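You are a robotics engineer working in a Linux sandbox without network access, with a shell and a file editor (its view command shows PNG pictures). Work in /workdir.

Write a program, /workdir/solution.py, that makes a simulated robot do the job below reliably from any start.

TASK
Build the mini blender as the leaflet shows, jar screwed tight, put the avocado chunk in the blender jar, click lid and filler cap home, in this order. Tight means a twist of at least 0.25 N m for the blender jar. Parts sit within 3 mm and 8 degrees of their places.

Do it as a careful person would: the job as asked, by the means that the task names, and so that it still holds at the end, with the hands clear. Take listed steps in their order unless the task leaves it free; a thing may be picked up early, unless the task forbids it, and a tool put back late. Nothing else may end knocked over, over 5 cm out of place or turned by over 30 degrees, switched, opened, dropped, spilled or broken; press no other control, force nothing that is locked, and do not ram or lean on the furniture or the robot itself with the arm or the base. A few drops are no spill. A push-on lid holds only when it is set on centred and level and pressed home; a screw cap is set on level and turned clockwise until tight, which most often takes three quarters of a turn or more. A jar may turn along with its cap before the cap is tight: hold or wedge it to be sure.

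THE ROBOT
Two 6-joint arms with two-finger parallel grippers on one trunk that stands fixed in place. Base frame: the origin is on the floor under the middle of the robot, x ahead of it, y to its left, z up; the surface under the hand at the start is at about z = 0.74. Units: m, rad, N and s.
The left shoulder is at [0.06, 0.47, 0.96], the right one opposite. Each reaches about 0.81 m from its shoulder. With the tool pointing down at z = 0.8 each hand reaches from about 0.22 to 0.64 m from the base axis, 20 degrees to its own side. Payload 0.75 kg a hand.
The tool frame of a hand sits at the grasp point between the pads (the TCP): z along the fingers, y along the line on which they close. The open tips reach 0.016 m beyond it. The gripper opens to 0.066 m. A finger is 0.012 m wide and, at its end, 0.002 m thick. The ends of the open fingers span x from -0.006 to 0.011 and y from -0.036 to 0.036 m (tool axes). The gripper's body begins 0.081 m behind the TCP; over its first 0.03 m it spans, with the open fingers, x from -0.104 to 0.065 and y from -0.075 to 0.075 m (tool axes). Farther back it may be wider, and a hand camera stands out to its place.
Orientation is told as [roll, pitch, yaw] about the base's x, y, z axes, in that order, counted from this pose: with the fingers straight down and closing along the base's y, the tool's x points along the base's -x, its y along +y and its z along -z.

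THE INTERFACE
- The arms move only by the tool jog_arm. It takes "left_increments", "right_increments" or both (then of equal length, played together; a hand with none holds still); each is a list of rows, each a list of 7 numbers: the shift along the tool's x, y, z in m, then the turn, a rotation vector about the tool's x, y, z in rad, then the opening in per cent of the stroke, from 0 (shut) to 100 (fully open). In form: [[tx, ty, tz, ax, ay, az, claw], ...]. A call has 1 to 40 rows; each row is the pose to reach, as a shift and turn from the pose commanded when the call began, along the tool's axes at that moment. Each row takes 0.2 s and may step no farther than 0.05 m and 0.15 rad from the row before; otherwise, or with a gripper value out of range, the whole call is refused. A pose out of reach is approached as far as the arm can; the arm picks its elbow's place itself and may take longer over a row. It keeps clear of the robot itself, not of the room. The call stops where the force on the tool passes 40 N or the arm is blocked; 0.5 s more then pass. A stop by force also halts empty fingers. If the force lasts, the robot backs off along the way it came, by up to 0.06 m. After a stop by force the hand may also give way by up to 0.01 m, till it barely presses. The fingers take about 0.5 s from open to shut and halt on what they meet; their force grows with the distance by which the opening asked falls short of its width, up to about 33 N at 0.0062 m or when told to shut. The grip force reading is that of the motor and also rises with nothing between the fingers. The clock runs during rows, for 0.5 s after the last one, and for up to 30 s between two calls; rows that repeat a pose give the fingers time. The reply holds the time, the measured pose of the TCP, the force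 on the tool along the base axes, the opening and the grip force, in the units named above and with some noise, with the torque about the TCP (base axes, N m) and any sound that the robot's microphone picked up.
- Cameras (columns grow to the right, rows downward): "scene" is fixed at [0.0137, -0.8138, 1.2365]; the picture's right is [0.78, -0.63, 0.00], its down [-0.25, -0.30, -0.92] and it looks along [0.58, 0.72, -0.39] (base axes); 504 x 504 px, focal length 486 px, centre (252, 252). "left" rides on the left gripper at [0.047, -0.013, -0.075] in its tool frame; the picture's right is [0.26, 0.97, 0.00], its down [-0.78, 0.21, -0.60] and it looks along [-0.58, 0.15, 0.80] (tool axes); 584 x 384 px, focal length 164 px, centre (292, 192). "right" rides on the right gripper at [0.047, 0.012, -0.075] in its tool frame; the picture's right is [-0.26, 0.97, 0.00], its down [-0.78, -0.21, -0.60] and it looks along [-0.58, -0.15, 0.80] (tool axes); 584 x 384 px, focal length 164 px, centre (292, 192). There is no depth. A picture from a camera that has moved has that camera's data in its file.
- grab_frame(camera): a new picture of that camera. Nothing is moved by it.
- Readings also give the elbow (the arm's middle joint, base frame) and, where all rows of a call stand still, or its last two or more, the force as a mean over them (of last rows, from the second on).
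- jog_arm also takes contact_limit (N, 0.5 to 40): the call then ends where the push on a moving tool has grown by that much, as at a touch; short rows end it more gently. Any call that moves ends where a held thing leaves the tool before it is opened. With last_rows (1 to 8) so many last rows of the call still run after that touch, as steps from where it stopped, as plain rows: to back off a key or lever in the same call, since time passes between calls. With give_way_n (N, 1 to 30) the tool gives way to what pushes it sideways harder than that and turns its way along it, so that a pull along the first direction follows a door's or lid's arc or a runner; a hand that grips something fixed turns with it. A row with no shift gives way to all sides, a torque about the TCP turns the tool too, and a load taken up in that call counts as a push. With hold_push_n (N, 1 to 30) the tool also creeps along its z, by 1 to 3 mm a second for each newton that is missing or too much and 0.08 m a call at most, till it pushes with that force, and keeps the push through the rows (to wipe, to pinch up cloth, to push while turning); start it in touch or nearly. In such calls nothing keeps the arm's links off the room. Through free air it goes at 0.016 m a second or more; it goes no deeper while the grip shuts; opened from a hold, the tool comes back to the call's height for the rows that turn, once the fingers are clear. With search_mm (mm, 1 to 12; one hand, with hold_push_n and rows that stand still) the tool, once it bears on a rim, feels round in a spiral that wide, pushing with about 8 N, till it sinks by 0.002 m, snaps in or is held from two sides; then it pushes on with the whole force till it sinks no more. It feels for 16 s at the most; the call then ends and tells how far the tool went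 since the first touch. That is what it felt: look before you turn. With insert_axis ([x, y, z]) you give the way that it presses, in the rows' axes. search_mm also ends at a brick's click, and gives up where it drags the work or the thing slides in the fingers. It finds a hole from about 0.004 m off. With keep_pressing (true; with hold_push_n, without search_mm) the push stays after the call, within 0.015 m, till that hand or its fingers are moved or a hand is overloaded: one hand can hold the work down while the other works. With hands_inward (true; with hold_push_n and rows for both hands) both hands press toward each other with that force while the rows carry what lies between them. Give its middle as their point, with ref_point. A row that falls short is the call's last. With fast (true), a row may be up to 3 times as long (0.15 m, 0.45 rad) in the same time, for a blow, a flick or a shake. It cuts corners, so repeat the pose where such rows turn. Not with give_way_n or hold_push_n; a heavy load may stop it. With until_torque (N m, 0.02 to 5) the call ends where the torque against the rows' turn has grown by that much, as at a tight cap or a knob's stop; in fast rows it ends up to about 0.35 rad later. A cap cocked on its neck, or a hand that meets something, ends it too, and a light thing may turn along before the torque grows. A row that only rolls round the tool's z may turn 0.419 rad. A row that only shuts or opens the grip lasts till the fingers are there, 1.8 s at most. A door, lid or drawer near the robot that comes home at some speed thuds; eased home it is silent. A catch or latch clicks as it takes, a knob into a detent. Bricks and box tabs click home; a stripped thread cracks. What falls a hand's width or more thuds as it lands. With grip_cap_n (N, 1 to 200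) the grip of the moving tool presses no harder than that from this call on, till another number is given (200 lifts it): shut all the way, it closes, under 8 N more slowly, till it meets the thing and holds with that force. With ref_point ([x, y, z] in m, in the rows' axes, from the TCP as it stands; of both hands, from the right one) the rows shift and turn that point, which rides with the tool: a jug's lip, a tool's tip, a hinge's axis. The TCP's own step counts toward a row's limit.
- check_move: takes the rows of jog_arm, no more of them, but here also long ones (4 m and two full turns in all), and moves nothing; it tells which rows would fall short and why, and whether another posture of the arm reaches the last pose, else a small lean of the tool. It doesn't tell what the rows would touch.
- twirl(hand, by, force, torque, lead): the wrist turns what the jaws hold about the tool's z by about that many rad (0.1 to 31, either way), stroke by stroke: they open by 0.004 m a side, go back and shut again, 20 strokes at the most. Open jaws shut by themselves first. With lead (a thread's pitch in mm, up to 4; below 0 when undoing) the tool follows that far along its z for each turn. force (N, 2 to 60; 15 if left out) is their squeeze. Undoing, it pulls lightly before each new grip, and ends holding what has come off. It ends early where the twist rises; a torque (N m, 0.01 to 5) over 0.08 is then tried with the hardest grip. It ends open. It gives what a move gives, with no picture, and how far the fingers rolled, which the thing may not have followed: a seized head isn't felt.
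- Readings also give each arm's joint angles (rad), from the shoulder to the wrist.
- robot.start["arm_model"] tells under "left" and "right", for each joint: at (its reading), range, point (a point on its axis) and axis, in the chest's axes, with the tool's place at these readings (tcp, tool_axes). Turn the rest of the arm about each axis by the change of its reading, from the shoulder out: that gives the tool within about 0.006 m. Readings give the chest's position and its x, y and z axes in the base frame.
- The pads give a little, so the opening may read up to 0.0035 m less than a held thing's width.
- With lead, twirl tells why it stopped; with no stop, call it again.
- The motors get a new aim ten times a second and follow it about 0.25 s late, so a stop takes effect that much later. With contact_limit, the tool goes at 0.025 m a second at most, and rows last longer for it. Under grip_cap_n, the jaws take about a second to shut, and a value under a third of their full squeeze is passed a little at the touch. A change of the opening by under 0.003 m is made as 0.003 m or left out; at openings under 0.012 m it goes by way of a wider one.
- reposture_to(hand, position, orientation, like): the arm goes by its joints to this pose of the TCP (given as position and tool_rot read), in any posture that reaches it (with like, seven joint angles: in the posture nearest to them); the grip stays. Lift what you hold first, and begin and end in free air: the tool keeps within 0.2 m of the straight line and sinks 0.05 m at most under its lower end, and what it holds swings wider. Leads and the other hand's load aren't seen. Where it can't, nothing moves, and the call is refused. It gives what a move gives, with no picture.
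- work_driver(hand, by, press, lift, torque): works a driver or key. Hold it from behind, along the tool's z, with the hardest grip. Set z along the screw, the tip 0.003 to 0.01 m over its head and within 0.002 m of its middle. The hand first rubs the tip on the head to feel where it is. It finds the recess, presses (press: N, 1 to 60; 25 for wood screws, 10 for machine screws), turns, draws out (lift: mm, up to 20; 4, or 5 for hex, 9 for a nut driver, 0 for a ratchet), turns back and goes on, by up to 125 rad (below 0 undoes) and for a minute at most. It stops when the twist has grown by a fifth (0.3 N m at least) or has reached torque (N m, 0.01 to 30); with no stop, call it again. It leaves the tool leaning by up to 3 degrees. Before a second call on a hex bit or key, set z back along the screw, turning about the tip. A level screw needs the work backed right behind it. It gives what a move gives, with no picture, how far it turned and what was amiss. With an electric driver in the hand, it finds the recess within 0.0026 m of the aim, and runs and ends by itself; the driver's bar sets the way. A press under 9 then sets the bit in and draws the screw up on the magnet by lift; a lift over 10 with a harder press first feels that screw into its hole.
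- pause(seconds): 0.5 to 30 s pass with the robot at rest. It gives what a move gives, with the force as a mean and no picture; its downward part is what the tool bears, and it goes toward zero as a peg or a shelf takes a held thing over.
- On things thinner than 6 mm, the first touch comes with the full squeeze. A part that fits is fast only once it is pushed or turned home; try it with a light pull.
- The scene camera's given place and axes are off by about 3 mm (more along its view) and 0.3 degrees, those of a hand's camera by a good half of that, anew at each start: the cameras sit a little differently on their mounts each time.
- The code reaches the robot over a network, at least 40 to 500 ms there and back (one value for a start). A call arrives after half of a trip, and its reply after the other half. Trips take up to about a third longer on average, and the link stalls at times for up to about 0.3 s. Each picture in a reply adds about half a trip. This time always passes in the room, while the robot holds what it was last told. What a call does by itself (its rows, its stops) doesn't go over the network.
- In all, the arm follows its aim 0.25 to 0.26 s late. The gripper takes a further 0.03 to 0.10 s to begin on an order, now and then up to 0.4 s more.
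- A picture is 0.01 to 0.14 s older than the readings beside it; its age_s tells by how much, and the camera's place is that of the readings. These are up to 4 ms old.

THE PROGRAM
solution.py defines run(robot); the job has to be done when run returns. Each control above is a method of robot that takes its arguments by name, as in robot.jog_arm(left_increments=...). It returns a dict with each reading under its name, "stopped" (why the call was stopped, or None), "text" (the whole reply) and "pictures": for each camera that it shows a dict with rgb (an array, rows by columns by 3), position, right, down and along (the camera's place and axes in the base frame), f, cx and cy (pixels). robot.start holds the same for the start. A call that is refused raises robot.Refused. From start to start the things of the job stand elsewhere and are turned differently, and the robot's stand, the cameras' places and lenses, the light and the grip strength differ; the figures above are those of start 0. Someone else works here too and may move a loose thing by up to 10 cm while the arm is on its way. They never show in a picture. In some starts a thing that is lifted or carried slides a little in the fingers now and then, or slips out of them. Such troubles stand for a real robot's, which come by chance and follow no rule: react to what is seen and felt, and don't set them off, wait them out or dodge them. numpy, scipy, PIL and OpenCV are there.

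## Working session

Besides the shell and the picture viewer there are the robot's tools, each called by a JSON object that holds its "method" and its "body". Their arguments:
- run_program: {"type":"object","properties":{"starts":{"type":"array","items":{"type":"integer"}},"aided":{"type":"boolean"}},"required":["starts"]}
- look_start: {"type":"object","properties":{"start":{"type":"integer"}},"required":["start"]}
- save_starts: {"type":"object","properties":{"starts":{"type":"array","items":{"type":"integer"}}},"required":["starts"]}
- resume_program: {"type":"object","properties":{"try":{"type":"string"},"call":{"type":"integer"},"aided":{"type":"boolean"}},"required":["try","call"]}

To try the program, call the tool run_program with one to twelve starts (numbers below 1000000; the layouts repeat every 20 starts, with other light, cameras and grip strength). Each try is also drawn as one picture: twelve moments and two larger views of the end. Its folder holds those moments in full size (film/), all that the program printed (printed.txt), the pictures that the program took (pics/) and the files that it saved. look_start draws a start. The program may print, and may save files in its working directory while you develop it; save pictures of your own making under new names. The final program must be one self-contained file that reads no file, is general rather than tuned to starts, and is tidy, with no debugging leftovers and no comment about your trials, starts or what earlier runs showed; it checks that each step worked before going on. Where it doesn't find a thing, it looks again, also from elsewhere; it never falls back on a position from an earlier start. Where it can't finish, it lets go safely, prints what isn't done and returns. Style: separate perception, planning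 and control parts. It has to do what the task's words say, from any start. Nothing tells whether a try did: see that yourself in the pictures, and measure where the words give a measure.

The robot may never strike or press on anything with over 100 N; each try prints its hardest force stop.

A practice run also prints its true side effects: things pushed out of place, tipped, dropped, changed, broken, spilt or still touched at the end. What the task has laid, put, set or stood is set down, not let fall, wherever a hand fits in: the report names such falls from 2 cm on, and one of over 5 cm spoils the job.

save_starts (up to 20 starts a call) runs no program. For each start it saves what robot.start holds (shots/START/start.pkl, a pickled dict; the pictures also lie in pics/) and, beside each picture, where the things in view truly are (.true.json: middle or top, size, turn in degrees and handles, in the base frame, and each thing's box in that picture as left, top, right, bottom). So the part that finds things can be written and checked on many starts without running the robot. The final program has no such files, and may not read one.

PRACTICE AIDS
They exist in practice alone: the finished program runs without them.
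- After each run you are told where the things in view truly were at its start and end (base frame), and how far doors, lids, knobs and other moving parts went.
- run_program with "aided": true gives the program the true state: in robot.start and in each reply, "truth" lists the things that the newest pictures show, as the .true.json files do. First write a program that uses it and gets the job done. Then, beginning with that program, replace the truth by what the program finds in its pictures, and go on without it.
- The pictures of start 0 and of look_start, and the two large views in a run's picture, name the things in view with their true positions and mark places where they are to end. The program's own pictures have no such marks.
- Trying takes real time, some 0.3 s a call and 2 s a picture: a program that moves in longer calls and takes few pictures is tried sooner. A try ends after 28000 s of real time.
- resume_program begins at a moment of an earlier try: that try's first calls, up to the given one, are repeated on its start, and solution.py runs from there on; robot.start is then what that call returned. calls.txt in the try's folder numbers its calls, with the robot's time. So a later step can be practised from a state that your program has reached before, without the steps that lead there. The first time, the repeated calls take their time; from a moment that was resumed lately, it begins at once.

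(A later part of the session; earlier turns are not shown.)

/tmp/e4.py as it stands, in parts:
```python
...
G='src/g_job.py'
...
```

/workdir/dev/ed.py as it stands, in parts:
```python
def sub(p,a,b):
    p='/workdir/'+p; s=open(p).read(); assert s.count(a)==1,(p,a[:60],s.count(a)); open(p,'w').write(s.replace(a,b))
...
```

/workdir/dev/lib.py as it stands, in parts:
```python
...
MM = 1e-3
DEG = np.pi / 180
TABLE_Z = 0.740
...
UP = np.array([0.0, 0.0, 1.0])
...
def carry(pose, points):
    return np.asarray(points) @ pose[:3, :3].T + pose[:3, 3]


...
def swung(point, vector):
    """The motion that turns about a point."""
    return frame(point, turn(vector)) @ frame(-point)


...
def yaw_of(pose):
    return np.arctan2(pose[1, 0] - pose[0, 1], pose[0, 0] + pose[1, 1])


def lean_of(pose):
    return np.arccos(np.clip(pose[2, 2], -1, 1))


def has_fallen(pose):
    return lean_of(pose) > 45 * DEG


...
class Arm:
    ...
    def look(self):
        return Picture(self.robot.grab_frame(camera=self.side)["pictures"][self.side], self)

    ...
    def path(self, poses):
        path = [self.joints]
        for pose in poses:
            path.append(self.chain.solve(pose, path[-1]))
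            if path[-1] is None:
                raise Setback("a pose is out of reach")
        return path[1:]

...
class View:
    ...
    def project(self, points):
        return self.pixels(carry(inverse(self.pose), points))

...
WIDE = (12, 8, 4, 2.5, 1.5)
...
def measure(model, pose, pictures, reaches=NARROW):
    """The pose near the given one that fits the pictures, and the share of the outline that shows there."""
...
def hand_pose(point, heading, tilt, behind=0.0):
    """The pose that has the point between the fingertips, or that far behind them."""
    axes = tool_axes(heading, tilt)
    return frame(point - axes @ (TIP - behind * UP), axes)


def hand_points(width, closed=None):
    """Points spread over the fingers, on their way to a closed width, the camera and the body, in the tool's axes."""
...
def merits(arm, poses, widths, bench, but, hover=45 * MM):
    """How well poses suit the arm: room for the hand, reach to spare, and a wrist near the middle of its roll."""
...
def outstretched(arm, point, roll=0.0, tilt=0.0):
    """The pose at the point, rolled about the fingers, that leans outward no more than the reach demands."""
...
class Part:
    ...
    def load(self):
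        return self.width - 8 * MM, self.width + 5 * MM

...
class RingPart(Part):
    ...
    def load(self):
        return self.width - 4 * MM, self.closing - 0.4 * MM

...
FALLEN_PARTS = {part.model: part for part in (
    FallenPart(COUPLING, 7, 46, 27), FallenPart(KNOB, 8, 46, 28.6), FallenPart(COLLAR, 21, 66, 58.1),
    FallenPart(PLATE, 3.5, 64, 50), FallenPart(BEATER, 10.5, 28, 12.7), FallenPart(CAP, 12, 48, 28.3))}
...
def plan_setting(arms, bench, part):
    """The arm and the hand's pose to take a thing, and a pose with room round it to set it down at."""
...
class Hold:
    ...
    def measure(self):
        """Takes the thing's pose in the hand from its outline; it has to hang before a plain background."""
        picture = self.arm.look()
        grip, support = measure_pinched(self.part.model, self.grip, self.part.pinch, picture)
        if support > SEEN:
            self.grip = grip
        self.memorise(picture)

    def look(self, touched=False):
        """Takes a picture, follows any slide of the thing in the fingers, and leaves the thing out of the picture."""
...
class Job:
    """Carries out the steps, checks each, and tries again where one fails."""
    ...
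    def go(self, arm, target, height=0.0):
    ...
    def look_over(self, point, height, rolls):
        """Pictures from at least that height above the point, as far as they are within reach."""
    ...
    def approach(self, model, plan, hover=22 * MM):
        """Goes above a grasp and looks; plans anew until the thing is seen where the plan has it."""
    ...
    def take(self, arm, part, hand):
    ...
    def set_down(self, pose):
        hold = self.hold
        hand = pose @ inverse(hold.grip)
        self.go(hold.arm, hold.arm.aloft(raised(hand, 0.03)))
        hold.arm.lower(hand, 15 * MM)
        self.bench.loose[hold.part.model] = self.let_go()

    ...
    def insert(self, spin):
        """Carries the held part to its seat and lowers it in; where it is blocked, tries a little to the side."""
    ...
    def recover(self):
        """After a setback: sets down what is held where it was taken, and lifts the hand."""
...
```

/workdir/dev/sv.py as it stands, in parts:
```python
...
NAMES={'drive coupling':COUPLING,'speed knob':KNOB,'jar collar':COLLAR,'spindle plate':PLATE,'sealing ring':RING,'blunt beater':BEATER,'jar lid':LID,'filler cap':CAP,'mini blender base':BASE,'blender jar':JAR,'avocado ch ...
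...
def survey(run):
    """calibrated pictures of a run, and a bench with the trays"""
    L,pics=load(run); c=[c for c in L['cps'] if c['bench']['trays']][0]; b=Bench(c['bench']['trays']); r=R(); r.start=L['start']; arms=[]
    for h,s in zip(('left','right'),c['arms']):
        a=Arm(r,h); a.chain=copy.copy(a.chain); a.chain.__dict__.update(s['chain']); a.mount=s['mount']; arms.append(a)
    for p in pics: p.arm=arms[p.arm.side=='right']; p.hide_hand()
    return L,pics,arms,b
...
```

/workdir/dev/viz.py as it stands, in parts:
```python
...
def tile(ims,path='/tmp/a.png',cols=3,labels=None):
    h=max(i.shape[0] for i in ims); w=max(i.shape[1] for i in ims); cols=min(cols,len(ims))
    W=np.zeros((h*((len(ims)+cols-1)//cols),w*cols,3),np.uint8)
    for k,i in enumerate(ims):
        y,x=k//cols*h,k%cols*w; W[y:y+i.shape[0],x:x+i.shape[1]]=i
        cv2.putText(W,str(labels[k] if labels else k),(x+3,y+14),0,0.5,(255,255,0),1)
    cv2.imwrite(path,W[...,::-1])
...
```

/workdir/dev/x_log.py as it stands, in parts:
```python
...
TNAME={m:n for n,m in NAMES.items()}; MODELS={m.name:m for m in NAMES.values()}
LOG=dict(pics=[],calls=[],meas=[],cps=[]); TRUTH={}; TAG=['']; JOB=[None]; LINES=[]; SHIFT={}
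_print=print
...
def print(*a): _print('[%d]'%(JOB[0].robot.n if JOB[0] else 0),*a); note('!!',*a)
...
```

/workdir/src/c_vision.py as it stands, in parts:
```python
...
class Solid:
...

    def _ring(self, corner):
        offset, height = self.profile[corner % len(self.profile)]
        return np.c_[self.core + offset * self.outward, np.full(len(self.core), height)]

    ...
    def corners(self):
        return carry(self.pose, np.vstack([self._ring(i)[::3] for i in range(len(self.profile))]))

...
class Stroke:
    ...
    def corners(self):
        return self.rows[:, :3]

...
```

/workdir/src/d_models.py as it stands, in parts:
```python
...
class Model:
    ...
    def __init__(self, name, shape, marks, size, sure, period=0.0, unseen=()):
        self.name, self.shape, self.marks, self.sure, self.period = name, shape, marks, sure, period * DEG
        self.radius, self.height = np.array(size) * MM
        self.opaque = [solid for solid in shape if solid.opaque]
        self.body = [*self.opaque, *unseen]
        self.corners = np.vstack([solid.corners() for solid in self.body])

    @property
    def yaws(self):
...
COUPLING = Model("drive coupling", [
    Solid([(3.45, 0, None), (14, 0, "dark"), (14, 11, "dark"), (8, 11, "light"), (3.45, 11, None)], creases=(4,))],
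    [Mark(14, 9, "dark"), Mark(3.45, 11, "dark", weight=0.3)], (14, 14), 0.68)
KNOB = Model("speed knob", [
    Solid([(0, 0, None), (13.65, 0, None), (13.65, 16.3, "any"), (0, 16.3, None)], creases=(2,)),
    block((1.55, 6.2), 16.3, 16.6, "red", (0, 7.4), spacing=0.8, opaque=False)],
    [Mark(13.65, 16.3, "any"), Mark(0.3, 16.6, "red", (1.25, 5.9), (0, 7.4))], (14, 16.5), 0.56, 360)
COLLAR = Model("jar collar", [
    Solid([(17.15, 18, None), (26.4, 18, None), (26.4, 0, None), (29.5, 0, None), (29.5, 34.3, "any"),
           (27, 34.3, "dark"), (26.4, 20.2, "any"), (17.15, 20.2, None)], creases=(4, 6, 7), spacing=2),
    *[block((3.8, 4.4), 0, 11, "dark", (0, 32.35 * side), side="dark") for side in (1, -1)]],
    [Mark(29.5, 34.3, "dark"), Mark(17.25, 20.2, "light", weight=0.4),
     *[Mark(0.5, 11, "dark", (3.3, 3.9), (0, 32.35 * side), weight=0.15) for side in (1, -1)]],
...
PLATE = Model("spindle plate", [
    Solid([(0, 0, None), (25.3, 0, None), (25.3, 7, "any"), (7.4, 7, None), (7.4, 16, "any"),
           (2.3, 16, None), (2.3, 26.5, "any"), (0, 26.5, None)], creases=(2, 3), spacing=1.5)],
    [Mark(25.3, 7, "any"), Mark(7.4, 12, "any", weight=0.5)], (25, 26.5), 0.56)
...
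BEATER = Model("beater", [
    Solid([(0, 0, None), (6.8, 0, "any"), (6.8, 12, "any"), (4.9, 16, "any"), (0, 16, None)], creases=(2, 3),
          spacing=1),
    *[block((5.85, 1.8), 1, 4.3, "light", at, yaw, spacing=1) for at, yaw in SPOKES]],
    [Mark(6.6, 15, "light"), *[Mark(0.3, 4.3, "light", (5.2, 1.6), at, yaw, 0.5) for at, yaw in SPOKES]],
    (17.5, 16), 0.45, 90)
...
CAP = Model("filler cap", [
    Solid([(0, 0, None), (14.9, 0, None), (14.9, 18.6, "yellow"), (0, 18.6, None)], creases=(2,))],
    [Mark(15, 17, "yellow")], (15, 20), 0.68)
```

View /tmp/a.png

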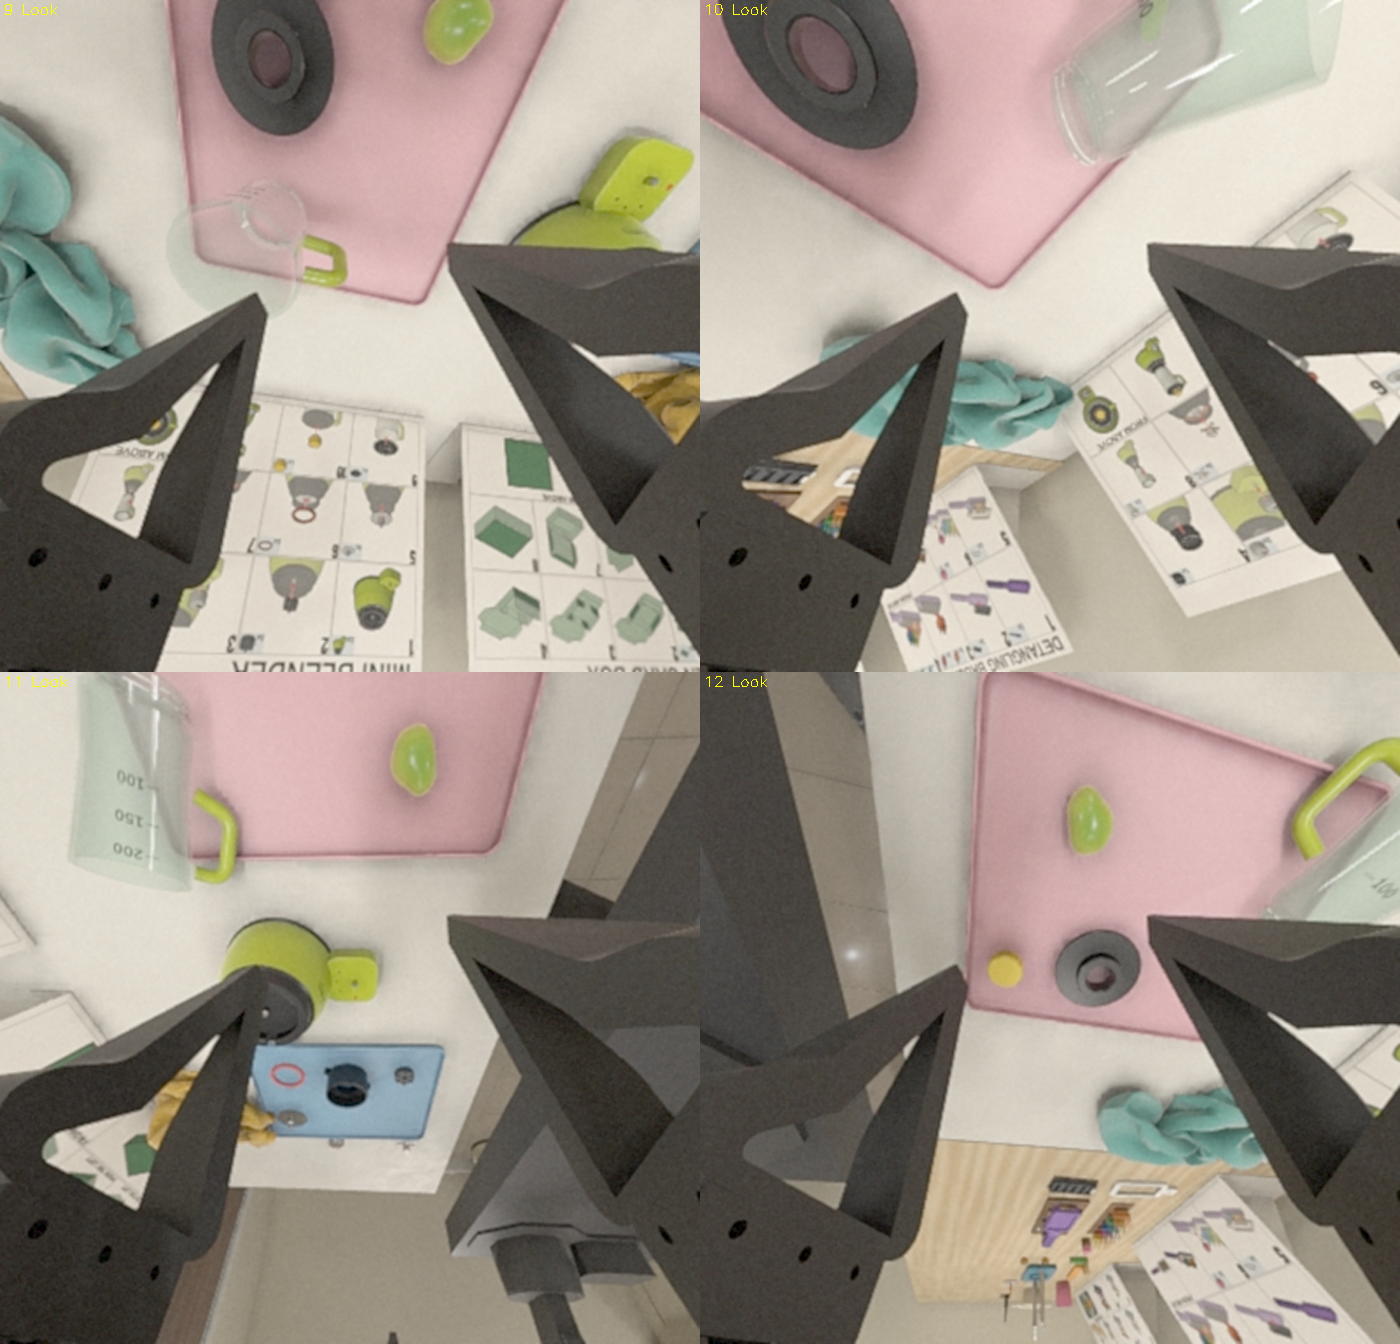

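```bash
cd /workdir; grep -H MOVED runs/03[2-4]_*/notes.txt runs/02*/notes.txt | grep -v 'avocado chunk .*0\.9' | sed 's/runs.//; s/.notes.txt//' | cut -c1-150 | awk -F: '{c[$1]++; if(c[$1]<=5) print}'; python3 - <<'E'
import sys; sys.path.insert(0,'dev')
from sv import *
L,pics,arms,b=survey('034_start28')
for c in L['calls']:
    if c[0] in (23,25,27): print(c[0],c[4]['text'][:900].replace('\n',' | '))
for i in (9,10):
    p=pics[i]; P=carry(p.tool,hand_points(0.066)); print(i,P[:,2].min()*1000, P[P[:,2].argmin()]*1000)
E
```

```text
032_start18:[42] MOVED jar collar [0.5, 0.247, 0.762] -> [0.481, 0.317, 0.762] yaw -30.0 -32.0 tilt 0
032_start7:[540] MOVED avocado chunk [0.356, -0.04, 0.874] -> [0.353, -0.032, 0.873] yaw 90.0 82.0 tilt 29
033_start28:[131] MOVED jar collar [0.401, 0.096, 0.762] -> [0.403, 0.1, 0.762] yaw -30.0 -30.0 tilt 0
033_start28:[133] MOVED jar collar [0.403, 0.1, 0.762] -> [0.403, 0.101, 0.786] yaw -30.0 -29.0 tilt 1
033_start28:[133] MOVED spindle plate [0.498, 0.203, 0.758] -> [0.497, 0.205, 0.784] yaw -70.0 -69.0 tilt 1
033_start28:[133] MOVED sealing ring [0.49, 0.097, 0.748] -> [0.49, 0.099, 0.772] yaw -90.0 -90.0 tilt 1
033_start28:[134] MOVED jar collar [0.403, 0.101, 0.786] -> [0.4, 0.103, 0.805] yaw -29.0 -30.0 tilt 2
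033_start31:[294] MOVED blunt beater [0.383, 0.244, 0.752] -> [0.407, 0.171, 0.753] yaw -79.0 -73.0 tilt 0
033_start31:[552] MOVED avocado chunk [0.377, -0.007, 0.874] -> [0.381, -0.022, 0.873] yaw 81.0 66.0 tilt 45
033_start33:[539] MOVED avocado chunk [0.373, 0.041, 0.874] -> [0.373, 0.035, 0.875] yaw -124.0 -120.0 tilt 15
033_start33:[540] MOVED avocado chunk [0.373, 0.035, 0.875] -> [0.375, 0.041, 0.874] yaw -120.0 -126.0 tilt 40
034_start28:[25] MOVED blender jar [0.48, -0.333, 0.799] -> [0.487, -0.231, 0.783] yaw -90.0 -89.0 tilt 55
034_start28:[26] MOVED blender jar [0.487, -0.231, 0.783] -> [0.496, -0.231, 0.782] yaw -89.0 -68.0 tilt 57
034_start28:[27] MOVED blender jar [0.496, -0.231, 0.782] -> [0.516, -0.232, 0.773] yaw -68.0 -27.0 tilt 77
024_start0:[57] MOVED mini blender base [0.492, -0.029, 0.782] -> [0.48, -0.035, 0.782] yaw -89.0 -90.0 tilt 0
024_start0:[58] MOVED mini blender base [0.48, -0.035, 0.782] -> [0.467, -0.037, 0.782] yaw -90.0 -92.0 tilt 0
024_start0:[59] MOVED mini blender base [0.467, -0.037, 0.782] -> [0.452, -0.036, 0.782] yaw -92.0 -93.0 tilt 0
024_start0:[60] MOVED mini blender base [0.452, -0.036, 0.782] -> [0.433, -0.031, 0.782] yaw -93.0 -93.0 tilt 0
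024_start0:[61] MOVED mini blender base [0.433, -0.031, 0.782] -> [0.413, -0.025, 0.782] yaw -93.0 -92.0 tilt 0
025_start1:[68] MOVED mini blender base [0.375, -0.012, 0.782] -> [0.38, -0.01, 0.782] yaw -92.0 -92.0 tilt 0
025_start1:[69] MOVED mini blender base [0.38, -0.01, 0.782] -> [0.406, -0.017, 0.782] yaw -92.0 -95.0 tilt 0
025_start1:[96] MOVED mini blender base [0.407, -0.017, 0.782] -> [0.41, -0.008, 0.782] yaw -94.0 -90.0 tilt 0
025_start1:[135] MOVED mini blender base [0.404, -0.018, 0.782] -> [0.408, -0.02, 0.782] yaw -94.0 -95.0 tilt 0
025_start1:[136] MOVED mini blender base [0.408, -0.02, 0.782] -> [0.439, -0.027, 0.782] yaw -95.0 -94.0 tilt 0
025_start2:[42] MOVED jar collar [0.4, 0.097, 0.762] -> [0.338, 0.157, 0.762] yaw -30.0 -34.0 tilt 0
025_start2:[71] MOVED mini blender base [0.396, -0.045, 0.782] -> [0.403, -0.04, 0.782] yaw -89.0 -87.0 tilt 0
025_start2:[100] MOVED mini blender base [0.397, -0.048, 0.782] -> [0.449, -0.056, 0.782] yaw -91.0 -91.0 tilt 0
025_start2:[102] MOVED mini blender base [0.449, -0.056, 0.782] -> [0.496, -0.053, 0.782] yaw -91.0 -83.0 tilt 0
025_start2:[108] MOVED blender jar [0.457, -0.323, 0.799] -> [0.448, -0.347, 0.799] yaw -96.0 -102.0 tilt 0
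025_start3:[440] MOVED blender jar [0.502, -0.131, 0.802] -> [0.5, -0.128, 0.799] yaw -93.0 -92.0 tilt 0
025_start3:[611] MOVED avocado chunk [0.358, 0.079, 0.873] -> [0.358, 0.073, 0.872] yaw 142.0 134.0 tilt 39
025_start4:[71] MOVED mini blender base [0.379, -0.006, 0.782] -> [0.385, -0.011, 0.782] yaw -86.0 -86.0 tilt 0
025_start4:[72] MOVED mini blender base [0.385, -0.011, 0.782] -> [0.416, -0.007, 0.782] yaw -86.0 -84.0 tilt 0
025_start4:[74] MOVED mini blender base [0.416, -0.007, 0.782] -> [0.433, 0.005, 0.782] yaw -84.0 -86.0 tilt 0
027_start1:[352] MOVED blunt beater [0.313, 0.275, 0.773] -> [0.317, 0.272, 0.77] yaw 128.0 128.0 tilt 2
027_start1:[361] MOVED blunt beater [0.32, 0.27, 0.77] -> [0.319, 0.266, 0.771] yaw 128.0 128.0 tilt 4
027_start1:[474] MOVED blender jar [0.357, 0.003, 0.922] -> [0.355, 0.004, 0.898] yaw -70.0 -68.0 tilt 0
027_start2:[425] MOVED mini blender base [0.339, -0.029, 0.782] -> [0.339, -0.023, 0.782] yaw -111.0 -127.0 tilt 0
027_start2:[426] MOVED mini blender base [0.339, -0.023, 0.782] -> [0.343, -0.014, 0.782] yaw -127.0 -150.0 tilt 0
027_start2:[427] MOVED mini blender base [0.343, -0.014, 0.782] -> [0.354, -0.013, 0.782] yaw -150.0 -175.0 tilt 0
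027_start2:[428] MOVED mini blender base [0.354, -0.013, 0.782] -> [0.361, -0.012, 0.782] yaw -175.0 161.0 tilt 0
027_start2:[429] MOVED mini blender base [0.361, -0.012, 0.782] -> [0.369, -0.017, 0.782] yaw 161.0 137.0 tilt 0
027_start4:[432] MOVED mini blender base [0.335, -0.011, 0.782] -> [0.332, -0.001, 0.782] yaw -93.0 -117.0 tilt 0
027_start4:[433] MOVED mini blender base [0.332, -0.001, 0.782] -> [0.336, 0.007, 0.782] yaw -117.0 -139.0 tilt 0
027_start4:[434] MOVED mini blender base [0.336, 0.007, 0.782] -> [0.344, 0.013, 0.782] yaw -139.0 -163.0 tilt 0
027_start4:[457] MOVED mini blender base [0.344, 0.013, 0.782] -> [0.341, 0.017, 0.782] yaw -163.0 -177.0 tilt 0
027_start4:[458] MOVED mini blender base [0.341, 0.017, 0.782] -> [0.339, 0.023, 0.782] yaw -177.0 169.0 tilt 0
027_start6:[406] MOVED blunt beater [0.347, 0.491, 0.751] -> [0.342, 0.49, 0.749] yaw 39.0 -1.0 tilt 136
027_start7:[25] MOVED blender jar [0.482, -0.32, 0.799] -> [0.424, -0.25, 0.799] yaw -82.0 -84.0 tilt 0
027_start7:[126] MOVED jar collar [0.401, 0.096, 0.762] -> [0.409, 0.091, 0.762] yaw -30.0 -30.0 tilt 0
027_start7:[126] MOVED spindle plate [0.496, 0.201, 0.758] -> [0.503, 0.197, 0.758] yaw -70.0 -70.0 tilt 0
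027_start7:[126] MOVED sealing ring [0.488, 0.094, 0.747] -> [0.496, 0.089, 0.748] yaw -90.0 -90.0 tilt 0
027_start7:[201] MOVED speed knob [0.33, 0.239, 0.76] -> [0.328, 0.238, 0.752] yaw 2.0 10.0 tilt 0
027_start9:[446] MOVED blunt beater [0.367, 0.384, 0.773] -> [0.372, 0.386, 0.77] yaw 95.0 98.0 tilt 45
028_start10:[536] MOVED avocado chunk [0.368, 0.085, 0.874] -> [0.353, 0.085, 0.872] yaw 142.0 133.0 tilt 36
028_start10:[564] MOVED filler cap [0.307, -0.179, 0.754] -> [0.383, -0.121, 0.754] yaw -77.0 -71.0 tilt 0
028_start4:[448] MOVED avocado chunk [0.346, -0.27, 0.82] -> [0.344, -0.268, 0.817] yaw 64.0 57.0 tilt 35
028_start4:[450] MOVED avocado chunk [0.345, -0.267, 0.817] -> [0.344, -0.268, 0.845] yaw 57.0 63.0 tilt 35
028_start4:[452] MOVED avocado chunk [0.345, -0.267, 0.845] -> [0.349, -0.261, 0.82] yaw 64.0 56.0 tilt 37
028_start4:[455] MOVED avocado chunk [0.349, -0.262, 0.82] -> [0.349, -0.263, 0.848] yaw 56.0 56.0 tilt 37
028_start4:[457] MOVED avocado chunk [0.35, -0.262, 0.848] -> [0.346, -0.263, 0.833] yaw 56.0 57.0 tilt 38
028_start7:[42] MOVED jar collar [0.4, 0.097, 0.762] -> [0.427, 0.186, 0.762] yaw -30.0 -24.0 tilt 0
028_start9:[69] MOVED jar collar [0.4, 0.197, 0.762] -> [0.418, 0.27, 0.762] yaw -30.0 -28.0 tilt 0
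028_start9:[423] MOVED blender jar [0.465, -0.21, 0.803] -> [0.479, -0.209, 0.799] yaw -79.0 -93.0 tilt 0
23 time_s: 67.3 | left_position: [0.33, 0.4705, 0.9798] | left_tool_rot: [-0.002, 0.002, 0.002] | left_wrist_force: [3.3, -0.3, 0.2] | left_torque: [0.02, -0.08, -0.03] | left_gripper_width: 0.066 | left_finger_force: 0.0 | left_joint angles: [-0.003, -0.251, 0.0, 2.112, 0.002, 1.283, -0.003] | left_elbow: [0.0431, 0.4698, 1.2651] | right_position: [0.4437, -0.2921, 0.9306] | right_tool_rot: [0.002, -0.002, 0.436] | right_wrist_force: [-3.6, -1.6, 0.0] | right_torque: [-0.04, 0.11, 0.01] | right_gripper_width: 0.066 | right_finger_force: 0.2 | right_joint angles: [0.433, 0.281, 0.0, 1.634, 0.002, 1.225, -0.005] | right_elbow: [0.1881, -0.4109, 1.2318] | right joints allow a turn about the tool's z of: [2.967, -2.967] | chest position: [0.0001, -0.0001, 0.9598] | chest axes: [[1.0, 0.0, 0.0], [0.0, 1.0, 0.0], [0.0, 0.0, 1.0]]
25 time_s: 71.4 | left_position: [0.3296, 0.4703, 0.9798] | left_tool_rot: [-0.004, 0.004, 0.002] | left_wrist_force: [2.0, 0.1, -0.8] | left_torque: [0.02, 0.0, -0.01] | left_gripper_width: 0.066 | left_finger_force: 0.0 | left_joint angles: [-0.003, -0.251, 0.0, 2.114, 0.003, 1.285, -0.003] | left_elbow: [0.0431, 0.4698, 1.2651] | right_position: [0.4745, -0.3421, 0.9] | right_tool_rot: [0.203, -0.164, -0.59] | right_wrist_force: [2.7, 0.9, -0.3] | right_torque: [-0.03, 0.12, -0.01] | right_gripper_width: 0.066 | right_finger_force: 0.1 | right_joint angles: [0.298, 0.211, 0.0, 1.874, 0.003, 0.796, 0.869] | right_elbow: [0.176, -0.4341, 1.2411] | right joints allow a turn about the tool's z of: [2.094, -3.84] | chest position: [0.0001, -0.0001, 0.9598] | chest axes: [[1.0, 0.0, 0.0], [0.0, 1.0, 0.0], [0.0, 0.0, 1.0]]
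27 time_s: 78.5 | left_position: [0.329, 0.4705, 0.9797] | left_tool_rot: [-0.004, 0.004, 0.002] | left_wrist_force: [1.6, 0.9, -0.7] | left_torque: [0.01, -0.04, -0.03] | left_gripper_width: 0.066 | left_finger_force: 0.1 | left_joint angles: [-0.003, -0.253, 0.0, 2.115, 0.003, 1.285, -0.003] | left_elbow: [0.042, 0.47, 1.265] | right_position: [0.3838, -0.191, 0.9403] | right_tool_rot: [-0.003, 0.0, 1.759] | right_wrist_force: [-1.9, -2.4, -0.2] | right_torque: [0.07, -0.06, -0.02] | right_gripper_width: 0.066 | right_finger_force: 0.0 | right_joint angles: [0.712, 0.284, 0.0, 1.595, -0.003, 1.26, -1.047] | right_elbow: [0.1671, -0.3779, 1.2311] | right joints allow a turn about the tool's z of: [4.014, -1.92] | chest position: [0.0001, -0.0001, 0.9598] | chest axes: [[1.0, 0.0, 0.0], [0.0, 1.0, 0.0], [0.0, 0.0, 1.0]]
9 913.1897062294702 [ 427.7 -262.5  913.2]
10 877.3536015890281 [ 461.4 -365.3  877.4]
```

```bash
cd /workdir; cat dev/ed.py dev/viz.py; python3 - <<'E'
import sys; sys.path.insert(0,'dev')
from sv import *
L,pics,arms,b=survey('034_start28')
for n,t in pics[20].truth.items():
    if n in NAMES: print(n,{k:v for k,v in t.items() if k not in('name','box')})
E
sed -n 322,342p src/c_vision.py
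```

```text
def sub(p,a,b):
    p='/workdir/'+p; s=open(p).read(); assert s.count(a)==1,(p,a[:60],s.count(a)); open(p,'w').write(s.replace(a,b))
def between(p,a,b,new):
    """replace from the start of a up to the start of b (or the end)"""
    p='/workdir/'+p; s=open(p).read(); assert s.count(a)==1,(p,a,s.count(a)); i=s.index(a); j=len(s) if b is None else s.index(b,i+len(a)); open(p,'w').write(s[:i]+new+s[j:])
import numpy as np, cv2
def overlay(fit_or_sightings, values=None, scale=3, crop=None, gamma=0.7, pad=25, found=True):
    ss=getattr(fit_or_sightings,'sightings',fit_or_sightings)
    values=getattr(fit_or_sightings,'values',values)
    by={}
    for s in ss: by.setdefault(id(s.picture),[]).append(s)
    out=[]
    for L in by.values():
        p=L[0].picture; im=(255*(p.rgb.clip(0,255)/255)**gamma).astype(np.uint8)
        O=[s.outline(s.place(values)) for s in L]; px=np.vstack([o[1] for o in O])
        if crop is None:
            if not len(px): continue
            a=np.maximum(px.min(0)-pad,0).astype(int); b=np.minimum(px.max(0)+pad,[584,384]).astype(int)
        else: a=np.array(crop[:2]); b=np.array(crop[2:])
        if (b<=a).any(): continue
        sc=scale if scale<20 else scale/max(b-a)
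        im=cv2.resize(im[a[1]:b[1],a[0]:b[0]],None,fx=sc,fy=sc,interpolation=cv2.INTER_CUBIC)
        cl=cv2.resize(p.clear[a[1]:b[1],a[0]:b[0]],(im.shape[1],im.shape[0]),interpolation=cv2.INTER_NEAREST)
        im[cv2.morphologyEx(cl,cv2.MORPH_GRADIENT,np.ones((2,2),np.uint8))>0]=(0,200,255)
        for s,o in zip(L,O):
            for u in o[1]: cv2.circle(im,tuple(np.rint(((u-a+0.5)*sc-0.5)).astype(int)),1,(255,0,255),-1)
            if found and hasattr(s,'found'):
                for u,t in zip(s.found,s.trust):
                    if t>0.3:
                        c=np.rint((u-a+0.5)*sc-0.5).astype(int)
                        if 0<=c[0]<im.shape[1] and 0<=c[1]<im.shape[0]: im[c[1],c[0]]=(0,255,0)
        out.append(im)
    return out
def tile(ims,path='/tmp/a.png',cols=3,labels=None):
    h=max(i.shape[0] for i in ims); w=max(i.shape[1] for i in ims); cols=min(cols,len(ims))
    W=np.zeros((h*((len(ims)+cols-1)//cols),w*cols,3),np.uint8)
    for k,i in enumerate(ims):
        y,x=k//cols*h,k%cols*w; W[y:y+i.shape[0],x:x+i.shape[1]]=i
        cv2.putText(W,str(labels[k] if labels else k),(x+3,y+14),0,0.5,(255,255,0),1)
    cv2.imwrite(path,W[...,::-1])
def scatter(series,xl,yl,size=(260,220),label='',grid=(1,5)):
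    im=np.full((size[1],size[0],3),255,np.uint8); X=lambda x:int((x-xl[0])/(xl[1]-xl[0])*size[0]); Y=lambda y:int((yl[1]-y)/(yl[1]-yl[0])*size[1])
    for x in np.arange(np.ceil(xl[0]/grid[0])*grid[0],xl[1],grid[0]): cv2.line(im,(X(x),0),(X(x),size[1]),(120,)*3 if abs(x)<1e-9 else (225,)*3)
    for y in np.arange(np.ceil(yl[0]/grid[1])*grid[1],yl[1],grid[1]): cv2.line(im,(0,Y(y)),(size[0],Y(y)),(120,)*3 if abs(y)<1e-9 else (225,)*3)
    for (x,y),c in zip(series,[(0,0,255),(255,0,0),(0,160,0),(0,0,0),(200,0,200)]):
        for a,b in zip(x,y): cv2.circle(im,(X(a),Y(b)),1,c,-1)
    cv2.rectangle(im,(0,0),(size[0]-1,size[1]-1),(0,0,0)); cv2.putText(im,label,(30,14),0,0.45,(0,0,0),1); return im
jar collar {'centre': [0.4, 0.097, 0.762], 'size': [0.074, 0.059, 0.035], 'yaw': -30.0, 'tilt': 0, 'foot_top_z': [0.744, 0.78]}
spindle plate {'centre': [0.495, 0.202, 0.758], 'size': [0.05, 0.05, 0.026], 'yaw': -70.0, 'tilt': 0, 'foot_top_z': [0.745, 0.772]}
sealing ring {'centre': [0.487, 0.095, 0.748], 'size': [0.05, 0.05, 0.005], 'yaw': -90.0, 'tilt': 0, 'foot_top_z': [0.745, 0.75]}
drive coupling {'centre': [0.32, 0.087, 0.751], 'size': [0.028, 0.027, 0.014], 'yaw': -90.0, 'tilt': 0, 'foot_top_z': [0.744, 0.758]}
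speed knob {'centre': [0.425, 0.277, 0.748], 'size': [0.03, 0.03, 0.016], 'yaw': -78.0, 'tilt': 0, 'foot_top_z': [0.74, 0.756]}
blunt beater {'centre': [0.296, 0.298, 0.748], 'size': [0.035, 0.035, 0.016], 'yaw': 85.0, 'tilt': 0, 'foot_top_z': [0.74, 0.756]}
blender jar {'centre': [0.516, -0.232, 0.773], 'size': [0.104, 0.072, 0.11], 'yaw': -27.0, 'tilt': 77, 'foot_top_z': [0.705, 0.841]}
avocado chunk {'centre': [0.345, -0.247, 0.757], 'size': [0.038, 0.03, 0.027], 'yaw': 115.0, 'tilt': 0, 'foot_top_z': [0.744, 0.771]}
jar lid {'centre': [0.385, -0.353, 0.755], 'size': [0.077, 0.077, 0.023], 'yaw': -90.0, 'tilt': 0, 'foot_top_z': [0.744, 0.767]}
filler cap {'centre': [0.305, -0.363, 0.754], 'size': [0.03, 0.03, 0.02], 'yaw': -90.0, 'tilt': 0, 'foot_top_z': [0.744, 0.764]}
mini blender base {'centre': [0.445, -0.078, 0.782], 'size': [0.12, 0.162, 0.084], 'yaw': -90.0, 'tilt': 0, 'foot_top_z': [0.74, 0.824]}
        across = (np.arange(2 * count + gap + 1) - count - gap / 2) * stride
        lines = pixels[:, None] + self.normals[:, None] * across[:, None]
        colours = self.picture.sample(lines)
        strength = edge_strength(colours, weights, gap)
        offsets = across[:-gap] + gap * stride / 2
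        peak = np.zeros(strength.shape, bool)
        peak[:, 1:-1] = (strength[:, 1:-1] >= strength[:, :-2]) & (strength[:, 1:-1] > strength[:, 2:])
        if self.masked:
            shown = self.picture.shows(lines)
            peak &= shown[:, :-gap] & shown[:, gap:]
        merit = np.where(peak, strength, 0) * np.exp(-0.5 * (offsets / reach) ** 2)
        best = merit.argmax(1).clip(1, len(offsets) - 2)
        index = np.arange(len(best))
        before, top, after = (strength[index, best + k] for k in (-1, 0, 1))
        fraction = (0.5 * (after - before) / np.maximum(2 * top - before - after, 1e-6)).clip(-1, 1)
        self.found = pixels + self.normals * (offsets[best] + fraction * stride)[:, None]
        contrast = top / (6 + 0.08 * colours[index, best + 1].mean(1))
        self.trust = np.where(merit[index, best] > 0, np.clip(contrast - 0.25, 0, 1), 0)

    def misses(self, pose):
        return np.sum((self.picture.pixels(carry(pose, self.points)) - self.found) * self.normals, 1)
```

```bash
cd /workdir; python3 - <<'E'
import sys; sys.path.insert(0,'dev')
from ed import *
sub('src/c_vision.py','''    def _ring(self, corner):''','''    def all_round(self, tone):
        """The solid with that tone on the faces that have none."""
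        solid = copy.copy(self)
        solid.tones = [own or tone for own in self.tones]
        return solid

    def _ring(self, corner):''')
sub('src/d_models.py','''        self.corners = np.vstack([solid.corners() for solid in self.body])
''','''        self.corners = np.vstack([solid.corners() for solid in self.body])
        self.fallen_shape = [solid.all_round("any") if isinstance(solid, Solid) else solid for solid in shape]
''')
E
cat > dev/x9.py <<'E'
def topple_plan(j, part, angle):
    b=j.bench; pose=b.loose[part.model]; point=carry(pose,part.waist); opts=[]
    axis=pose[:3,2]
    if has_fallen(pose): headings=[np.arctan2(axis[1],axis[0])]
    elif part.model is COLLAR: headings=[yaw_of(pose)+np.pi/2,yaw_of(pose)-np.pi/2]
    elif part.model is BEATER: headings=yaw_of(pose)+np.arange(45,360,90)*DEG
    else: headings=np.arange(0,360,20)*DEG
    for h in headings:
        for more in (-8,-4,0,4,8):
            tilt=-(angle/2+more*DEG)
            for flip,side in ((0,-1),(np.pi,1)):
                hand=hand_pose(point,h+flip,side*tilt,4*MM); turned=swung(point,-angle*np.array([np.sin(h),-np.cos(h),0]))@pose
                for arm in j.arms:
                    w=merits(arm,[hand],(part.opening,part.width),b,[part.model])[0]
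                    if w>-np.inf: opts.append((w,arm,hand,turned))
    old=G['setting_options']; G['setting_options']=lambda *a: sorted(opts,key=lambda o:-o[0])
    try: return plan_setting(j.arms,b,part)
    finally: G['setting_options']=old
def views(j,m,tag):
    TAG[0]=tag; p=j.bench.loose[m][:3,3]; a=len(LOG['pics'])
    j.look_over(p,0.14,(0,100,-100)); j.look_over(p,0.1,(-50,50))
    arm=j.busy
    for roll in (0,120,-120):
        pose=outstretched(arm,np.r_[p[:2],TABLE_Z+0.075+(m is COLLAR)*0.02],roll*DEG)
        if pose is not None: j.go(arm,pose); arm.look()
    t=TRUTH[TNAME[m]]; _print(tag,a,len(LOG['pics'])-1,t['centre'],t['yaw'],t['tilt'],'belief lean %.0f'%(lean_of(j.bench.loose[m])/DEG))
    LOG.setdefault('sets',[]).append((m.name,tag,a,len(LOG['pics']),j.bench.loose[m].copy()))
def topple(j,m,angle,tag,first):
    part=FALLEN_PARTS[m]; b=j.bench
    if not first:
        b.loose[m]=measure(m,b.loose[m],j.look_over(b.loose[m][:3,3],0.1,(-50,50)),WIDE)[0]
    old=m.sure; m.sure=0.1
    try: arm,hand,place=j.approach(m,lambda: topple_plan(j,part,angle*DEG))
    finally: m.sure=old
    j.take(arm,part,hand); j.set_down(place); views(j,m,tag)
def steps(j):
    S=[('Fit the drive coupling',lambda: None)]
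    for m in (COLLAR,COUPLING,KNOB,CAP,PLATE,BEATER):
        n=m.name.split()[-1]
        S.append(('T '+n,lambda m=m,n=n: safe(j,lambda: topple(j,m,88,n+'90',True))))
        if m not in (PLATE,BEATER): S.append(('T2 '+n,lambda m=m,n=n: safe(j,lambda: topple(j,m,80,n+'180',False))))
    return S
def safe(j,f):
    try: f()
    except Setback as e:
        print('trouble',e); j.recover(); j.bench.lost.clear()
Job.steps=steps
RESUME=('034_start14',39)
E
grep ===== runs/034_start14/notes.txt | head -3; python3 dev/build.py dev/x_log.py dev/x9.py
```

```text
[0] ===== Look over the table t=0
[39] ===== Fit the drive coupling t=117
[119] ===== Fit the speed knob t=251
```

{"method": "resume_program", "body": {"try": "034_start14", "call": 39, "aided": true}}

```text
start 14: the program ran to its end; ended at 382 s after 143 calls; force stops 0; side effects: mb knob is still touched; kid tee is still touched; picture: runs/035_start14/film.png
truly, at the start (base frame, m): jar collar middle [0.45, 0.247, 0.762], turned -30.0 degrees; spindle plate middle [0.545, 0.352, 0.758], turned -70.0 degrees; sealing ring middle [0.537, 0.245, 0.748], turned -90.0 degrees; drive coupling middle [0.37, 0.237, 0.751], turned -90.0 degrees; speed knob middle [0.47, 0.342, 0.753], turned -171.0 degrees; blunt beater middle [0.351, 0.444, 0.748], turned -51.0 degrees; blender jar middle [0.529, -0.16, 0.799], turned -89.0 degrees; avocado chunk middle [0.393, -0.075, 0.757], turned 116.0 degrees; blender jar top [0.529, -0.175, 0.759], turned 91.0 degrees; jar lid middle [0.434, -0.181, 0.755], turned -89.0 degrees; filler cap middle [0.354, -0.192, 0.754], turned -89.0 degrees; mini blender base middle [0.495, 0.072, 0.782], turned -90.0 degrees; blue drying tray middle [0.455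, 0.297, 0.747], turned -90.0 degrees; pink drying tray middle [0.453, -0.131, 0.746], turned -89.0 degrees
truly, at the end (base frame, m): jar collar middle [0.452, 0.246, 0.762], turned -30.0 degrees; spindle plate middle [0.547, 0.351, 0.758], turned -70.0 degrees; sealing ring middle [0.539, 0.245, 0.748], turned -90.0 degrees; drive coupling middle [0.389, 0.347, 0.758], turned -90.0 degrees; speed knob middle [0.465, 0.319, 0.76], turned -90.0 degrees; blunt beater middle [0.351, 0.444, 0.748], turned -51.0 degrees; blender jar middle [0.529, -0.16, 0.799], turned -89.0 degrees; avocado chunk middle [0.393, -0.075, 0.757], turned 116.0 degrees; blender jar top [0.529, -0.175, 0.759], turned 91.0 degrees; jar lid middle [0.434, -0.181, 0.755], turned -89.0 degrees; filler cap middle [0.354, -0.192, 0.754], turned -89.0 degrees; blue drying tray middle [0.457, 0.296, 0.747], turned -90.0 degrees; yellow t-shirt middle [0.671, 0.331, 0.765], its own corners (two of the hem, then the upper outer ends) [[0.751, 0.337, 0.741], [0.679, 0.329, 0.741], [0.623, 0.431, 0.741], [0.727, 0.256, 0.741]], the middle of its top edge [0.59, 0.355, 0.745], 20% lying open; mini blender base middle [0.495, 0.072, 0.782], turned -90.0 degrees; brush cushion middle [0.533, -0.647, 0.746], turned -5.0 degrees; leaflet middle [0.874, 0.312, 0.873], turned -90.0 degrees
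[39] trouble no arm can take it
[43] trouble no arm can take it
coupling90 4 11 [0.387, 0.347, 0.758] -90.0 90 belief lean 88
[103] trouble no arm can take it
knob90 16 23 [0.465, 0.322, 0.759] -89.0 90 belief lean 88
l))
                ~~~~^^^^^^^^^^^^^^^^^^^^^^^^^^^^^^^^^^^^^^^^^^^^^
  File "solution.py", line 1634, in __init__
    self.memorise(arm.look())
    ~~~~~~~~~~~~~^^^^^^^^^^^^
  File "solution.py", line 1646, in memorise
    self.imprint, self.first, self.slide = Imprint(picture, self.part.model.opaque, self.grip), self.grip, np.zeros(2)
                                           ~~~~~~~^^^^^^^^^^^^^^^^^^^^^^^^^^^^^^^^^^^^^^^^^^^^
  File "solution.py", line 852, in __init__
    depths = outline[cKDTree(picture.pixels(outline)).query(at[:, ::-1])[1], 2:]
             ~~~~~~~^^^^^^^^^^^^^^^^^^^^^^^^^^^^^^^^^^^^^^^^^^^^^^^^^^^^^^^^^^^^
IndexError: index 0 is out of bounds for axis 0 with size 0
```

```bash
cd /workdir; cat > dev/zoom.py <<'E'
from sv import *
def around(p,point,r,size=330,gamma=0.55):
    c=p.project(point); d=np.linalg.norm(p.pose[:3,3]-point); h=max(int(r*p.focal/d*1.25),12); x,y=np.rint(c).astype(int)
    im=np.pad((255*(p.raw/255.)**gamma).astype(np.uint8),((300,300),(300,300),(0,0)))[y+300-h:y+300+h,x+300-h:x+300+h]
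    return cv2.resize(im,(size,size),interpolation=cv2.INTER_CUBIC)
if __name__=='__main__':
    L,pics=load(sys.argv[1]); ims=[]; lab=[]
    for name,tag,a,b,pose in L['sets']:
        if tag in sys.argv[2].split(','):
            m=MODELS[name]
            for p in pics[a:b]: ims.append(around(p,carry(pose,m.height/2*UP),m.radius*1.5+4*MM)); lab.append('%d %s'%(p.index,tag))
    tile(ims,cols=4,labels=lab)
E
cd dev; python3 zoom.py 035 coupling90,knob90
```

```text
(no output)
```

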